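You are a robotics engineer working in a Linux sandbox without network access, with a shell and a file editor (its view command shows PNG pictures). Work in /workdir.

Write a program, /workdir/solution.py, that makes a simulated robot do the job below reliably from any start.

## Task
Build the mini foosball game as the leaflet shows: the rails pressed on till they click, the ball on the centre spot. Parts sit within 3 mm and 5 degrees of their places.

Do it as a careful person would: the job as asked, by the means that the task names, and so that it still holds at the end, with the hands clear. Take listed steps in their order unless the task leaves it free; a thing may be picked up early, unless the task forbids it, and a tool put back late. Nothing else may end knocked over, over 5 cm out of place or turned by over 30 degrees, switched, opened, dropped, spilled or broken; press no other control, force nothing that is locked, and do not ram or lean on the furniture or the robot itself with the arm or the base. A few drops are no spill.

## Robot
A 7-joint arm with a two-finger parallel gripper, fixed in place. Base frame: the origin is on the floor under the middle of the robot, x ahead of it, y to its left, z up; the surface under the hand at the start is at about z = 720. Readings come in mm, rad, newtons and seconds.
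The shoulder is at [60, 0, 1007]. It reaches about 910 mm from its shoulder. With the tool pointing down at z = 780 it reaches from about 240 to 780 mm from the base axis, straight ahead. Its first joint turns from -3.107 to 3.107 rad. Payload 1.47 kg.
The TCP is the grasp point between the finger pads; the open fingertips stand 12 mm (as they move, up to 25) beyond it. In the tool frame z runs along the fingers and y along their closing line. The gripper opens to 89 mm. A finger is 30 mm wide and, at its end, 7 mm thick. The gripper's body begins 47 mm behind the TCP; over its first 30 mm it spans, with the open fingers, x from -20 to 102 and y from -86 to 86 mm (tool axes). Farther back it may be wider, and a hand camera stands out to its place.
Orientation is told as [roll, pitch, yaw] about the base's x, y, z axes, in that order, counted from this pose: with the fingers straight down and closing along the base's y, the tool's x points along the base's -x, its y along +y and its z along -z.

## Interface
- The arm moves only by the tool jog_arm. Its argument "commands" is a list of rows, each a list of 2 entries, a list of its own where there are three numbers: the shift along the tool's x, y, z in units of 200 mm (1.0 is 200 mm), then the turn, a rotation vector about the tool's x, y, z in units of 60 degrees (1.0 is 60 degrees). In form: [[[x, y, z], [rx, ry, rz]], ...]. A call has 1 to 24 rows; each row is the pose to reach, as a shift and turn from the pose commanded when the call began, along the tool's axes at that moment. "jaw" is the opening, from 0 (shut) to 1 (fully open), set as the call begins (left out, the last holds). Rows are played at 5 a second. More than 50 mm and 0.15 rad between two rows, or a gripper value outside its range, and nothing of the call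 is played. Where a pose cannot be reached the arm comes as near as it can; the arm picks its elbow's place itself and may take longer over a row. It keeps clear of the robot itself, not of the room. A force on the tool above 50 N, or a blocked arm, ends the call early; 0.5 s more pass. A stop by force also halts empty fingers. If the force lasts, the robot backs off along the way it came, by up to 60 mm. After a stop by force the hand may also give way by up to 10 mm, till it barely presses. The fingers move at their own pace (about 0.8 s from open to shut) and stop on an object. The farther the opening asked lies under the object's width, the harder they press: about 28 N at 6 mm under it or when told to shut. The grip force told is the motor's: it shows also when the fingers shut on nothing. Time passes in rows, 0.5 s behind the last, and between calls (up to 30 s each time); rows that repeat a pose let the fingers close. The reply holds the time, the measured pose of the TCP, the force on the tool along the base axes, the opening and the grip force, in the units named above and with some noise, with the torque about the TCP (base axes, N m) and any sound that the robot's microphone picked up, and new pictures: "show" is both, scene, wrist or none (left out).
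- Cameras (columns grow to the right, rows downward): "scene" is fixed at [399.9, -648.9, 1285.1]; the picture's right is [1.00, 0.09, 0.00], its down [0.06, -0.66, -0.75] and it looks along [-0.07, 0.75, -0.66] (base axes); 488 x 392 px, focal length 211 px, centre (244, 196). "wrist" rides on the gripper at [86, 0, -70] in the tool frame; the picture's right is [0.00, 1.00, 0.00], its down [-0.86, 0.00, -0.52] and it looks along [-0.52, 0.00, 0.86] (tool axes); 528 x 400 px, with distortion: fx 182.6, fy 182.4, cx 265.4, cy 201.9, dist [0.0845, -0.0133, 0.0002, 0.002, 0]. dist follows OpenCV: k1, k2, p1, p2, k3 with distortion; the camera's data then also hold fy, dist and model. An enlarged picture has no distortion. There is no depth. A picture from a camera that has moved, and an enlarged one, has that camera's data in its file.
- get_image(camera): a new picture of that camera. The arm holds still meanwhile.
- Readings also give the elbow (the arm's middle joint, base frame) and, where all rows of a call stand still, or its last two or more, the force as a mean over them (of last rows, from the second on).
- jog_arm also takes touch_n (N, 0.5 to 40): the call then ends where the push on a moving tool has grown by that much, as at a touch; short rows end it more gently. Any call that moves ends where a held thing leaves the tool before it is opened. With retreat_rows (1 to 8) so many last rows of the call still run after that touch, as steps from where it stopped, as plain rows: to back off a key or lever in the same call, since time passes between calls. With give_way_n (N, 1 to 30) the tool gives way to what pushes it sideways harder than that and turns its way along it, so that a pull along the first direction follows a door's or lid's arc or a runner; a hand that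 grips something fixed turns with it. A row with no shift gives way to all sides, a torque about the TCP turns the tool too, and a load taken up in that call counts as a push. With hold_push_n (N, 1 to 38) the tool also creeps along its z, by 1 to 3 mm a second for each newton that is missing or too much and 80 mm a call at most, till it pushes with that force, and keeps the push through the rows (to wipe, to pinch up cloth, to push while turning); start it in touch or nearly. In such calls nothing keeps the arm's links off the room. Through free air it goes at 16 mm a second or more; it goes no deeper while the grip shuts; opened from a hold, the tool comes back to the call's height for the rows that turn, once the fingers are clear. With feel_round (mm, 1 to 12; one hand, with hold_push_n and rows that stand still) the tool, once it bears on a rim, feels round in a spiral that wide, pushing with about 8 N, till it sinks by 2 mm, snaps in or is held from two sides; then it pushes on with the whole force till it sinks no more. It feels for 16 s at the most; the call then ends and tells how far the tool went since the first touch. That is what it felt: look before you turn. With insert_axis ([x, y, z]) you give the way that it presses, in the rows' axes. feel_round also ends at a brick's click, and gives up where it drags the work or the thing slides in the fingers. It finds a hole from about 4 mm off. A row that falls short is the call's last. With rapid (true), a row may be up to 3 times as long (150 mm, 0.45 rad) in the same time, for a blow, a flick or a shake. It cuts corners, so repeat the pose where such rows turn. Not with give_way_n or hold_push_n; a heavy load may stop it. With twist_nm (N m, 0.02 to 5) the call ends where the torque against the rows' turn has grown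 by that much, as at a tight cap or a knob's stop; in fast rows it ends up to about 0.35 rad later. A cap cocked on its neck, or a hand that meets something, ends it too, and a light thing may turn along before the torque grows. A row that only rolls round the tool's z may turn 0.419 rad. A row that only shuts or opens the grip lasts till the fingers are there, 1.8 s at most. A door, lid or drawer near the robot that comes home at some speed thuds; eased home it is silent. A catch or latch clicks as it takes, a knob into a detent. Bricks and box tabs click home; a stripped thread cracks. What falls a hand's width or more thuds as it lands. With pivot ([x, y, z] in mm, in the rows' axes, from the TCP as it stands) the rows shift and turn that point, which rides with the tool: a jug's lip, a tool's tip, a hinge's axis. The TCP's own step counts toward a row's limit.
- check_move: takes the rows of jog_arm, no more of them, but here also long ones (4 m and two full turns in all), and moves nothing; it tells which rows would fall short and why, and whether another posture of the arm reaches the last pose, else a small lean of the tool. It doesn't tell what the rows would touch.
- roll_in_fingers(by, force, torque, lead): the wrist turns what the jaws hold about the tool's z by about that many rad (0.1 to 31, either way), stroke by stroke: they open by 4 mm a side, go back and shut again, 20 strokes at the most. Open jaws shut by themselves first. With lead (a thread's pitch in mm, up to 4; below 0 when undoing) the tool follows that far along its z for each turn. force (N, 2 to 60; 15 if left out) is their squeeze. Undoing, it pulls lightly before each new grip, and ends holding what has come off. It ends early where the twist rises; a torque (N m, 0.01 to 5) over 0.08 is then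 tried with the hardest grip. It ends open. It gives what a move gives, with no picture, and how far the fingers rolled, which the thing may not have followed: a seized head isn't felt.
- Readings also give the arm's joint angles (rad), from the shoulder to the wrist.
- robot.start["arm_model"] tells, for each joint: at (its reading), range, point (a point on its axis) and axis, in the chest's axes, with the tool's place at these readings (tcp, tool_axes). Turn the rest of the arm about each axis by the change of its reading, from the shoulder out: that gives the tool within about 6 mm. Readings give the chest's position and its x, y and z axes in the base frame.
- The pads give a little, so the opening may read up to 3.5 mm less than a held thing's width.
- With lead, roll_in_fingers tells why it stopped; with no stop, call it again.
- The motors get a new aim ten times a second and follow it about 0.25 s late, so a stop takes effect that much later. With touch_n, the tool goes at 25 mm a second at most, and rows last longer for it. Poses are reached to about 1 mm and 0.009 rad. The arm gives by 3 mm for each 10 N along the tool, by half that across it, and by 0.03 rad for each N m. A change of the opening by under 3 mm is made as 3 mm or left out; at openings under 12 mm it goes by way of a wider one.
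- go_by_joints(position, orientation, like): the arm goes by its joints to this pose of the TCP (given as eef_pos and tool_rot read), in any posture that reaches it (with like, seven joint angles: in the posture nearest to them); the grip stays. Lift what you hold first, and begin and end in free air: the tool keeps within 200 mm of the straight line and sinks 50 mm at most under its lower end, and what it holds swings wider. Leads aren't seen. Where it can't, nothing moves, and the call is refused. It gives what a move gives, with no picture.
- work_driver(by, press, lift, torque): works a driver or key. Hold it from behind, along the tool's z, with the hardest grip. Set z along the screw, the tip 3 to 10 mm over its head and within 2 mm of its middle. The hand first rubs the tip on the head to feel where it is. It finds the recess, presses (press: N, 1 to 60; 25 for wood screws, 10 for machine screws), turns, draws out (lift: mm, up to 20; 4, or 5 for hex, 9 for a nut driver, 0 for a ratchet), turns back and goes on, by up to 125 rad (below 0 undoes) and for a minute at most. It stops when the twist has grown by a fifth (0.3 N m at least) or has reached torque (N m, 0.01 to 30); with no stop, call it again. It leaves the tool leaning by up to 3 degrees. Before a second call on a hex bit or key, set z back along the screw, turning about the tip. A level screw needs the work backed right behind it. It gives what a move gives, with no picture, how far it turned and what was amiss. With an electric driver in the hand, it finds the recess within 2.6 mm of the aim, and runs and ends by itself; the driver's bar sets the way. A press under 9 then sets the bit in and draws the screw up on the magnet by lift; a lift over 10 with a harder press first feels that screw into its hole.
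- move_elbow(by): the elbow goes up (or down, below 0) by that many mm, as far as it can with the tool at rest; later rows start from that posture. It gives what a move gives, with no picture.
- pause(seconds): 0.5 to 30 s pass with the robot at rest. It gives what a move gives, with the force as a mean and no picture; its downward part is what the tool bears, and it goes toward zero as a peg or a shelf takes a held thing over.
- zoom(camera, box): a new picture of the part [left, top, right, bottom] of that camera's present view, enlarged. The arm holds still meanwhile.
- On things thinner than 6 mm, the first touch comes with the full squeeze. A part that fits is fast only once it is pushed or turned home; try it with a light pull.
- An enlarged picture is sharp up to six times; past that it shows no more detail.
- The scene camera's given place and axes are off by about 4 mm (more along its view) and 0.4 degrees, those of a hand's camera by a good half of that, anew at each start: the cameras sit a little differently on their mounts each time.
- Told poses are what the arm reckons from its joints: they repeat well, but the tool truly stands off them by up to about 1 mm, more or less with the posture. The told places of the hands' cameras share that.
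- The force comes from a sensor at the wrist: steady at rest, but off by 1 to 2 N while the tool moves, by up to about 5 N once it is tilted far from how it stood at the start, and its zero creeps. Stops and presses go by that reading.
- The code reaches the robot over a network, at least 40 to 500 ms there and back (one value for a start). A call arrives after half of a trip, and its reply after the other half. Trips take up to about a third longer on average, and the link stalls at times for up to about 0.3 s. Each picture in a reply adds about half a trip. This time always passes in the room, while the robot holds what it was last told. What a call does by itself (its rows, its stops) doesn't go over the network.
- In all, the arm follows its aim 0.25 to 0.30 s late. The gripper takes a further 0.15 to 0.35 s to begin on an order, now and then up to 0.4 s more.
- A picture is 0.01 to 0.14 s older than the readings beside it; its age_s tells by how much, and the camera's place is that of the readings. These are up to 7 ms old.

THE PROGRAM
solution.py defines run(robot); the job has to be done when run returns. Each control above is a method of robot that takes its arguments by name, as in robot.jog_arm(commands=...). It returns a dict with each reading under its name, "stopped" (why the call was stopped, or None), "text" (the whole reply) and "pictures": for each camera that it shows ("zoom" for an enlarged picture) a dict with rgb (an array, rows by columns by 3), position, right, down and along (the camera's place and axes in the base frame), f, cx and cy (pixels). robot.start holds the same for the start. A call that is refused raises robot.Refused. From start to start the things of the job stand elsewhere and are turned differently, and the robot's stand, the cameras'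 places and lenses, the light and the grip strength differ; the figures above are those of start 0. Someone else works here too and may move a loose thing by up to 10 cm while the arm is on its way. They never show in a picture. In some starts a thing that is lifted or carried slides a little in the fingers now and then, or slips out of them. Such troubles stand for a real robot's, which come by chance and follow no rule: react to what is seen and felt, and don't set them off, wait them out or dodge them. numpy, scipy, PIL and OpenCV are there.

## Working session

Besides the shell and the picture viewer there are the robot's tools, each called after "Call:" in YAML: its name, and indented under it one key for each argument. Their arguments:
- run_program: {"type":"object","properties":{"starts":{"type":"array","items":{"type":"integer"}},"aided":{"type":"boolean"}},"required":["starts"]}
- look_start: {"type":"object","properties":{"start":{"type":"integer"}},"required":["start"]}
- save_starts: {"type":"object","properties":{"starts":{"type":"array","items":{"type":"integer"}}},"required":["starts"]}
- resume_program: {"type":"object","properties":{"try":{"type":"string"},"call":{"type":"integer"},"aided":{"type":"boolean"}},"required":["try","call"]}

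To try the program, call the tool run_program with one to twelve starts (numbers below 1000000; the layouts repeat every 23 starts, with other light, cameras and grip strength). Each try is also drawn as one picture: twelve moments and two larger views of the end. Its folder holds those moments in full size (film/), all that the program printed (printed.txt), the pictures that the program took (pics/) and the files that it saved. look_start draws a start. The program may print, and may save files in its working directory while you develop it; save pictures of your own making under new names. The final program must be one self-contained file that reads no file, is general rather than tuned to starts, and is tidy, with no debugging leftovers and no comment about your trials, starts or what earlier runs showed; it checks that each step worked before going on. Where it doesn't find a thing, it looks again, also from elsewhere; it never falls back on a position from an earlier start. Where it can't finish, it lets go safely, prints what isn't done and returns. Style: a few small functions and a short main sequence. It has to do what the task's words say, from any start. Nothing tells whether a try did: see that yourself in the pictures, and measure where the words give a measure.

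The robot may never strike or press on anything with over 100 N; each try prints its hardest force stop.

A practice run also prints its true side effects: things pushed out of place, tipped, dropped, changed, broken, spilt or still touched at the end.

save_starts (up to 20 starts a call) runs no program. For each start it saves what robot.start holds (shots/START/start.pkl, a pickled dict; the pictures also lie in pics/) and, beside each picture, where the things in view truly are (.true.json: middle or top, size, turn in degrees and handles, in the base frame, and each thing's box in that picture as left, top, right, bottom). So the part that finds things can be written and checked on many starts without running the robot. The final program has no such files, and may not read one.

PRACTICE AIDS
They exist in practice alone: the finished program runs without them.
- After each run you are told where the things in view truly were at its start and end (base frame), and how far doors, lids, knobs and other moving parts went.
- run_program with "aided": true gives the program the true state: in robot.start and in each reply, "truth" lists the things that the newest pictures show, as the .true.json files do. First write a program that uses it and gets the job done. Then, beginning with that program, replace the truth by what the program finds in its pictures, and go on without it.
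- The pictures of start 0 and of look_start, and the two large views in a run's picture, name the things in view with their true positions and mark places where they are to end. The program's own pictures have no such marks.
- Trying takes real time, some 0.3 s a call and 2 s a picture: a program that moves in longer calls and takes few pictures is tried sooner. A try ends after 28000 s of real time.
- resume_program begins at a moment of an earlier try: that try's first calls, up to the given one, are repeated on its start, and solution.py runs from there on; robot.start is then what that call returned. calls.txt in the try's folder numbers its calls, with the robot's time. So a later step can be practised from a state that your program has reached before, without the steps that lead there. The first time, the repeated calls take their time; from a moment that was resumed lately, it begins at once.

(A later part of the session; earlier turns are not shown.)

```bash
cd /workdir && ls && cat build.sh && wc -l src/* solution.py
```

```text
__pycache__
build.sh
dbg
ed.py
fits.pkl
lg.sh
log.txt
pics
runs
shots
sm.sh
sm2.sh
solution.py
src
src_019
src_023
src_024b
src_025
src_026
src_027
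src_028
src_029
src_030
src_031
start0
tmp
tr.sh
#!/bin/bash
cd /workdir; cat src/[0-9]*.py "$@" > solution.py; python3 -m py_compile solution.py
   116 src/10_head.py
   236 src/20_shapes.py
   169 src/30_arm.py
   138 src/40_see.py
    84 src/45_fit.py
   155 src/50_find.py
   198 src/60_world.py
   285 src/70_hand.py
   101 src/90_run.py
  1482 solution.py
  2964 total
```

```bash
cd /workdir && cat src/90_run* && cat src/70_hand*
```

```text
# ---------------------------------------------------------------- the job

def draw_board(world, hand):
    """Draws the board nearer by its first side wall, if the place of the other is out of reach."""
    arm, out = world.arm, put(world.bench(), (0, 87, 0))[:2] - world.arm.shoulder[:2]
    if norm(out) < REACH + 10:
        return
    shift = frame((*(out * (REACH / norm(out) - 1)), 0))
    for shape, pose in world.loose:
        if clearance(shape, pose, BOARD, shift @ world.board) < 12:
            *_, pose, grip, goal = plan(hand, shape, [pose], [shift @ pose], [*shape.holds, *shape.spares])
            hand.grasp(shape, pose, grip, not upright(pose))
            hand.set_down(goal)
            world.loose.append((shape, goal))
    wall = world.board @ world.built[-1][1]
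    *_, pose, grip, _ = plan(hand, SIDE_WALL, [wall], [shift @ wall], SIDE_WALL.holds[:1])
    hand.shape, hand.width = SIDE_WALL, grip.width
    arm.travel(pose @ grip.tool @ frame(-60 * UP), jaw=grip.opening / FULL_OPENING)
    arm.reach(pose @ grip.tool, 5)
    arm.jaws(0)
    before = arm.pose
    arm.line(shift @ before, 4, touch_n=30)
    world.board = frame((*(arm.pose - before)[:2, 3], 0)) @ world.board
    hand.let_go()
    world.check_board()


def advance(world, hand, shape, spot, found):
    """Builds a part in, or else drags it clear or sets it down the better way up. Tells where it is then.

    If a fallen part lies too close to a like one that still stands, that one is taken first.
    """
    goal, standing = world.board @ spot, list(filter(upright, world.known(shape)))
    move = next_move(hand, shape, found or standing, goal)
    if found and move.effort > CRAMPED / 2 and (not upright(found[0]) or shape in RAILS):
        beside = [pose for pose in standing if pose is not found[0] and clearance(shape, found[0], shape, pose) < 25]
        other = next_move(hand, shape, beside, goal)
        if other.cost < AWKWARD:
            move, found = other, []
        elif move.effort > CRAMPED and (shift := clearing(hand, shape, found[0])).any():
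            hand.drag(shape, found[0], shift)
            return frame(shift) @ found[0]
    if move.cost > IMPOSSIBLE:
        raise Trouble("the hand cannot get at it")
    hand.grasp(shape, move.pose, move.grip, bool(found))
    if shape in RODS and any(kind in RAILS for kind, _ in world.built):
        hand.ease(goal)
    elif seated(shape, move.goal, goal):
        hand.insert(inv(world.board) @ move.goal, 0.03 if found else 0.005)
    else:
        hand.set_down(move.goal)
        return at_rest(shape, move.goal)
    return world.inspect(shape, spot)


def build(world, hand, shape, spot, found=()):
    """Brings one part to its spot. Whenever a check fails, the part is found anew and taken again."""
    reason = "it does not sit right"
    for _ in range(16):
        if not found and not any(map(upright, world.known(shape))):
            found = world.locate(shape)
        if found and seated(shape, found[0], world.board @ spot):
            world.forget(shape, found[0])
            return world.built.append((shape, spot))
        for rod, place in world.strays() if shape in (*RAILS, BALL) else ():
            build(world, hand, rod, place, world.identify(rod, [world.board @ place]))
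        try:
            hand.shape = shape
            if shape is SIDE_WALL and world.built[-1][0] is SIDE_WALL:
                draw_board(world, hand)
            pose = advance(world, hand, shape, spot, found)
            if seated(shape, pose, world.board @ spot):
                return world.built.append((shape, spot))
            found = world.identify(shape, [pose]) or world.search_near(shape, pose[:3, 3])
        except Trouble as trouble:
            reason, last_seen = trouble, hand.give_up()
            world.check_board()
            found = world.search_near(hand.shape, last_seen)
            found = found if hand.shape is shape else []
    raise Trouble(reason)


def run(robot):
    world = World(robot)
    hand, done = Hand(world), 0
    try:
        world.arm.straighten()
        world.find_board()
        world.calibrate()
        world.survey()
        for shape, spot in world.steps():
            clicks = world.arm.clicks
            build(world, hand, shape, spot)
            if shape in RAILS:
                hand.press(spot, clicks)
            done += 1
    except Trouble as trouble:
        print(f"Stopped: {trouble}. Not done: {', '.join(shape.name for shape, _ in STEPS[done:])}.")
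        hand.give_up()
    with suppress(Trouble):
        world.arm.line(world.arm.aloft(raised(world.arm.pose, 70)))
# ---------------------------------------------------------------- choosing a grip

Grip = namedtuple("Grip", "tool width opening dislike")
Plan = namedtuple("Plan", "cost effort pose grip goal", defaults=[np.inf, np.inf, None, None, None])
CRAMPED, AWKWARD, IMPOSSIBLE = 40, 150, 750
REACH = 695.0


def grips(holds):
    """The ways to take a part by these holds, with the tool's pose in the part's axes."""
    for rank, hold in enumerate(holds):
        for lean, flip, slack in product(hold.leans, hold.flips, (12, 6)):
            pad = frame(hold.tip, hold.turn) @ frame((10 * np.cos(lean) + 15.5 * abs(np.sin(lean))) * UP, (0, lean, 0))
            tool = pad @ turned(flip) @ DOWN @ frame((0, 0, 10 - fingertip(hold.width)))
            yield Grip(tool, hold.width, hold.width + slack, hold.dislike + 0.7 * rank + 10 * lean ** 2 + 12 - slack)


def meeting(pose, grip):
    """The tool pose and opening for a grip. The faces of a wall that lies flat are met aslant, from a little above."""
    slant = -0.3 * pose[2, 1] * (grip.width == 6 and abs(pose[2, 1]) > 0.9)
    return pose @ frame(18 * UP, (slant, 0, 0)) @ frame(-18 * UP) @ grip.tool, grip.opening + 95 * abs(slant)


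def strain(world, tool, opening, points):
    """How awkward it is to come to a tool pose: near the arm's limits, or near the table, the board or the points."""
    arm, boxes, local = world.arm, hand_boxes(opening), put(inv(tool), points)
    corners = put(inv(world.board) @ tool, vertices(boxes)).reshape(-1, 3)
    above = np.minimum(corners[:, 2] + 24, distance(corners, BOARD.boxes))
    gaps = distance(local[(local[:, 2] < 35) & (abs(local[:, :2]).max(1) < 115)], boxes - (40 * UP, 0 * UP))
    room = gaps.min(initial=above[:24].min() - 10)
    spare = min(arm.spare_reach(tool), arm.spare_reach(raised(tool, 100)) + 10)
    bend, spin = np.abs(arm.wrist(tool))
    lean = np.arccos(np.clip(-tool[2, 2], -1, 1))
    shortfalls = np.array([(35 - spare) / 12, -spare, 5 - room, -4 * room, -4 * above.min(),
                           (0.42 - bend) * min(15 + 30 * spin, 60), (spin - 2.4) * 5, (spin - 2.85) * 60,
                           (lean - 0.8) * 6, (lean - 1.35) * 200])
    return np.sum(np.maximum(shortfalls, 0) ** 2) + 20 * np.sum(gaps < -1)


def cheapest(*plans):
    return min(plans, key=lambda entry: entry.cost)


def plan(hand, shape, sources, goals, holds, extras=None):
    """Chooses a part, a grip and a goal, which may cost extra, so that the hand has room and reach at both ends."""
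    world, best = hand.world, Plan()
    before, after = world.obstacles(), world.obstacles(sources)
    ends = [(goal @ twin, extra) for goal, extra in zip(goals, extras or [0] * len(goals)) for twin in shape.twins]
    for grip in sorted(grips(holds), key=lambda grip: grip.dislike):
        placings = []
        for pose in (source @ twin for source in sources for twin in shape.twins if grip.dislike < best.cost):
            cost = hand.effort(pose, grip, before)
            if cost < min(best.cost, IMPOSSIBLE):
                placings = placings or [(extra + strain(world, goal @ grip.tool, grip.width + 12, after), goal)
                                        for goal, extra in ends]
                for more, goal in placings:
                    turn = abs(world.arm.polar(pose @ grip.tool)[3] - world.arm.polar(goal @ grip.tool)[3])
                    best = cheapest(best, Plan(cost + more + 0.3 * turn, cost, pose, grip, goal))
    return best


def at_rest(shape, pose):
    """How a part that is let go in this pose comes to rest: a rod swings upright, a rail drops on a face."""
    roll = np.arctan2(pose[2, 1], pose[2, 2])
    back = -roll if shape in RODS else -wrapped(4 * roll) / 4 if shape in RAILS else 0
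    return pose @ shape.middle @ frame(turn=(back, 0, 0)) @ inv(shape.middle)


def detour(hand, shape, sources, goal):
    """A plan that takes a part to a free place, if possible one from which it can be built in at once."""
    world = hand.world
    stages = [stage for stage in (world.bench() @ stage for stage in shape.stages)
              if all(clearance(shape, stage, *thing) > -0.5 for thing in world.things(sources)[1:])
              and all(apart(shape, stage, source) > 10 for source in sources)]
    onward = [min(plan(hand, shape, [at_rest(shape, stage)], [goal], shape.holds).cost, 100) for stage in stages]
    return plan(hand, shape, sources, stages, [*shape.holds, *shape.spares], onward)


def next_move(hand, shape, sources, goal):
    """The plan that builds one of the parts in or, if that is awkward, sets it down somewhere else first."""
    way = plan(hand, shape, sources, [goal], shape.holds)
    return cheapest(way, detour(hand, shape, sources, goal)) if way.cost > AWKWARD else way


def clearing(hand, shape, pose):
    """The shift over the table that gives the fingers most room round a part, pushing nothing and nearing no edge."""
    world, around = hand.world, hand.world.obstacles([pose])
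    near = put(inv(pose), around)
    near = near[(distance(near, shape.boxes) > 2) & (distance(near, shape.boxes) < 125)]
    straight = [(twin, grip) for grip in grips(hold._replace(leans=[0]) for hold in (*shape.holds, *shape.spares))
                for twin in shape.twins if (pose @ twin @ grip.tool)[2, 2] < -0.6 and grip.opening > grip.width + 6]

    def cost(shift):
        gaps = [distance(near - share * shift @ pose[:3, :3], shape.boxes) for share in np.linspace(0, 1, 12)]
        effort = min((sum(hand.effort(frame(share * shift) @ pose @ twin, grip, around) for share in (0.7, 1))
                      for twin, grip in straight), default=0)
        middle = frame(shift) @ pose @ shape.middle
        x, y, _ = put(inv(world.bench()), middle[:3, 3])
        farthest = max(world.arm.polar(place)[1] for place in (pose, middle))
        brink = max(0, -215 - y, abs(x) - 500, farthest - REACH - 25) * shift.any()
        pushing = np.sum(np.min(gaps, 0) < 0) ** 0.5
        return 60 * np.log1p(effort / 60) + 150 * pushing + 0.05 * norm(shift) + 100 * brink

    axes = (pose[:3, np.ptp(shape.corners, axis=0).argmax()], world.board[:3, 0])
    return min((turned(heading(axis) + k * PI / 4)[:3, 0] * length
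                for axis, k, length in product(axes, range(8), (0, 25, 50, 85, 120))), key=cost)


# ---------------------------------------------------------------- taking and placing

class Hand:
    """Handles one part at a time. self.held is its pose in the tool frame, self.home where it was taken."""

    def __init__(self, world):
        self.world, self.arm, self.camera = world, world.arm, world.camera
        self.shape, self.held, self.home, self.width, self.missed = None, None, None, 0, []

    def effort(self, pose, grip, points):
        """How awkward it is to take a part so, the more so the oftener the like has failed."""
        tool, opening = meeting(pose, grip)
        misses = sum(gap(tool, other) < 25 and abs(tool[:3, 1] @ other[:3, 1]) > 0.9 and opening > tried - 1
                     for other, tried in self.missed)
        return grip.dislike + strain(self.world, tool, opening, points) + 25 * misses

    def holding(self):
        return self.held is not None and -4.5 < self.arm.opening - self.width < 3.5

    def check(self):
        if not self.holding():
            raise Trouble("it is not in the fingers")

    def approach(self, shape, pose, grip):
        """Brings the open fingers over a standing part, measuring it twice on the way; returns its pose."""
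        for height, shift in ((CLEAR + 50, 7), (put(pose, shape.corners)[:, 2].max() + 45, 3)):
            tool = pose @ grip.tool
            hover = tool @ frame((height - tool[2, 3]) / tool[2, 2] * UP)
            if shift > 3:
                self.arm.travel(self.arm.aloft(hover), jaw=grip.opening / FULL_OPENING)
            else:
                self.arm.reach(hover)
            rating, seen = measure(shape, pose, self.camera.study(shape, pose, 400), shift, self.world.things())
            if rating < (0.06 if shift > 3 else 0.03):
                raise Trouble("it is not where it was")
            pose = min((seen @ twin for twin in shape.twins), key=lambda other: norm(twist(pose, other)[3:]))
        return pose

    def grasp(self, shape, pose, grip, sure=False):
        """Takes a part; unless its pose is sure, having just been measured from all sides, it is looked at first."""
        self.world.forget(shape, pose)
        self.shape, self.width = shape, grip.width
        self.home = pose if sure else self.approach(shape, pose, grip)
        tool, opening = meeting(self.home, grip)
        self.missed.append((tool, opening))
        if sure:
            self.arm.travel(tool @ frame(-45 * UP), jaw=opening / FULL_OPENING)
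        self.arm.reach(tool, 5, start=tool @ frame(twist(tool, self.arm.pose)[2] * UP))
        self.arm.jaws(max(0, grip.width - 9))
        self.held = inv(grip.tool)
        self.check()
        self.missed.pop()

    def carry(self, pose):
        """Lifts the part and takes it to above the pose, with room for it to slide down in the fingers."""
        self.arm.follow(self.arm.route(pose @ inv(self.held), put(self.held, self.shape.corners) + 10 * UP))

    def measure(self, turn=0.005):
        """Finds the part's pose in the fingers from close views; it may have slid down, or turned that much."""
        for _ in range(3):
            self.check()
            tool, before = self.arm.pose, self.held
            views = self.camera.study(self.shape, tool @ before)
            fits = [fit(self.shape, raised(tool @ before, -sunk), views, (slide, 0.5, slide, 0.001, turn, 0.001),
                        tool @ frame((0, 0, 15))) for sunk, slide in ((0, 2), (4, 5), (11, 5), (18, 5))]
            pose, support = max((fits[0][0], fits[0][1] + 0.02), *fits, key=lambda result: result[1])
            self.held = inv(tool) @ pose
            if support > 0.3 and apart(self.shape, before, self.held) < 5:
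                return
            turn = turn if support > 0.3 else 0.1
        raise Trouble("it is not seen in the fingers")

    def over(self, pose, above, along=0, dip=0):
        """The tool pose that has the part above the pose, shifted along itself and with one end dipped."""
        return pose @ frame((along, 0, above), (0, dip / self.shape.corners[-1, 0], 0)) @ inv(self.held)

    def enter(self, seat, aside):
        """Leads the part into its guides; between two posts one end goes first. Tells whether it went freely."""
        stops = [(7, -aside, 4.5), (-0.5, -aside, 4.5), (-0.5, aside, 4.5), (-5, aside, 0), (-7, 0, 0)]
        stops = np.array(stops if self.shape.tight else [(2.5, 0, 0), (-8, 0, 0)]) + (self.shape.entry, 0, 0)
        rows = [row for one, other in zip(stops, stops[1:]) for row in np.linspace(one, other, 6)[1:]]
        self.arm.settle(self.over(seat, *stops[0]), self.held)
        torque = np.array(self.arm.reply["wrist_torque"])
        touched = self.arm.follow([self.over(seat, *row) for row in rows], touch_n=4)
        return not touched and abs((self.arm.reply["wrist_torque"] - torque) @ self.arm.pose[:3, 1]) < 0.2

    def insert(self, spot, turn):
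        """Carries the part to its spot on the board, lowers it until it is borne, and lets go."""
        arm, world, entry = self.arm, self.world, self.shape.entry
        self.carry(raised(world.board @ spot, entry + 25))
        for attempt in range(5):
            self.measure(0.1 if attempt else turn)
            arm.line(self.over(world.board @ spot, entry + 8), 8, touch_n=5)
            world.track_board(self.camera.look(), [(self.shape, arm.pose @ self.held)])
            self.measure()
            seat = world.board @ spot
            if self.enter(seat, 1.3 + 0.6 * (attempt % 3)):
                arm.line(self.over(seat, -0.5), 4, touch_n=6)
            elif self.shape is POST and arm.pose[2, 3] < self.over(seat, entry + 1.5)[2, 3]:
                arm.follow([arm.pose] * 2, hold_push_n=8, feel_round=2, insert_axis=list(-arm.pose[2, :3]))
            self.check()
            if arm.pose[2, 3] - self.over(seat, 0)[2, 3] < 4:
                return self.let_go()
            arm.line(self.over(seat, entry + 20), 10)
        raise Trouble("it does not go in")

    def set_down(self, pose):
        """Carries the part to the pose, lowers it until it is borne, and lets go."""
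        self.carry(pose)
        if not self.arm.line(raised(pose, 20) @ inv(self.held), 10, touch_n=5):
            self.arm.line(raised(pose, -8) @ inv(self.held), 2, touch_n=3)
        self.check()
        self.let_go()

    def ease(self, pose):
        """Draws a part that cannot be lifted to above the pose, and lets it sink there."""
        shift = level(pose) @ inv(level(self.arm.pose @ self.held))
        self.arm.line(raised(shift, -shift[2, 3]) @ self.arm.pose, 3, touch_n=8)
        self.let_go()

    def let_go(self):
        self.held = None
        if self.arm.opening > 1.5:
            self.arm.jaws(max(self.width + 12, self.arm.opening))
        self.arm.line(self.arm.pose @ frame(-35 * UP), 6)
        self.arm.line(self.arm.aloft(self.arm.pose))

    def give_up(self):
        """Frees the hand; a part that is still in it goes back to where it was taken. Tells where to look for it."""
        for again in (False, True):
            with suppress(Trouble):
                if self.holding():
                    if again:
                        self.arm.straighten()
                    self.set_down(self.home)
                    return self.home[:3, 3]
        spot = self.arm.pose[:3, 3]
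        with suppress(Trouble):
            self.let_go()
        return spot

    def touch(self, places):
        """Sets the shut fingertips down on the roomiest of the places; returns the tool pose that belongs to it."""
        arm, points = self.arm, self.world.obstacles()
        tool = min((raised(place, fingertip(0)) @ turned(flip) @ DOWN for place in places for flip in (0, PI)),
                   key=lambda pose: strain(self.world, pose, 0, points) + norm(twist(arm.pose, pose)[3:]))
        arm.travel(raised(tool, 25), jaw=0)
        arm.line(raised(tool, -5), 3, touch_n=4)
        return tool

    def drag(self, shape, pose, shift):
        """Draws a lying part over the table with the fingertips on its top."""
        arm, points = self.arm, put(pose, shape.filling)
        tops = points[np.argsort(0.3 * norm((points - points.mean(0))[:, :2], axis=1) - points[:, 2])[:6]]
        self.world.forget(shape, pose)
        tool = self.touch([turned(yaw, top + 3 * UP) for top in tops for yaw in spaced(0, PI, 0.2)])
        if gap(tool, arm.pose) > 9:
            raise Trouble("something else is in the way")
        arm.follow([arm.pose] * 2 + path(arm.pose, frame(shift) @ arm.pose, 5), hold_push_n=5)
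        arm.line(raised(arm.pose, 30), 10)
        self.world.check_board()

    def press(self, spot, clicks):
        """Presses a rail down with shut fingers, harder and harder, until there is one more click."""
        arm = self.arm
        for along in (0, 50, -50):
            if arm.clicks > clicks:
                return
            tool = self.touch([self.world.board @ spot @ frame((along, 0, 16))])
            with suppress(Trouble):
                while arm.clicks == clicks and arm.reply["force"][2] < 44 and abs(arm.pose[2, 3] - tool[2, 3]) < 5:
                    arm.follow([frame(np.multiply(arm.reply["force"], (0.15, 0.15, 0)) - 2.5 * UP) @ arm.pose])
            arm.line(raised(tool, 60), 10)
        if arm.clicks == clicks:
            raise Trouble("it does not click")
```

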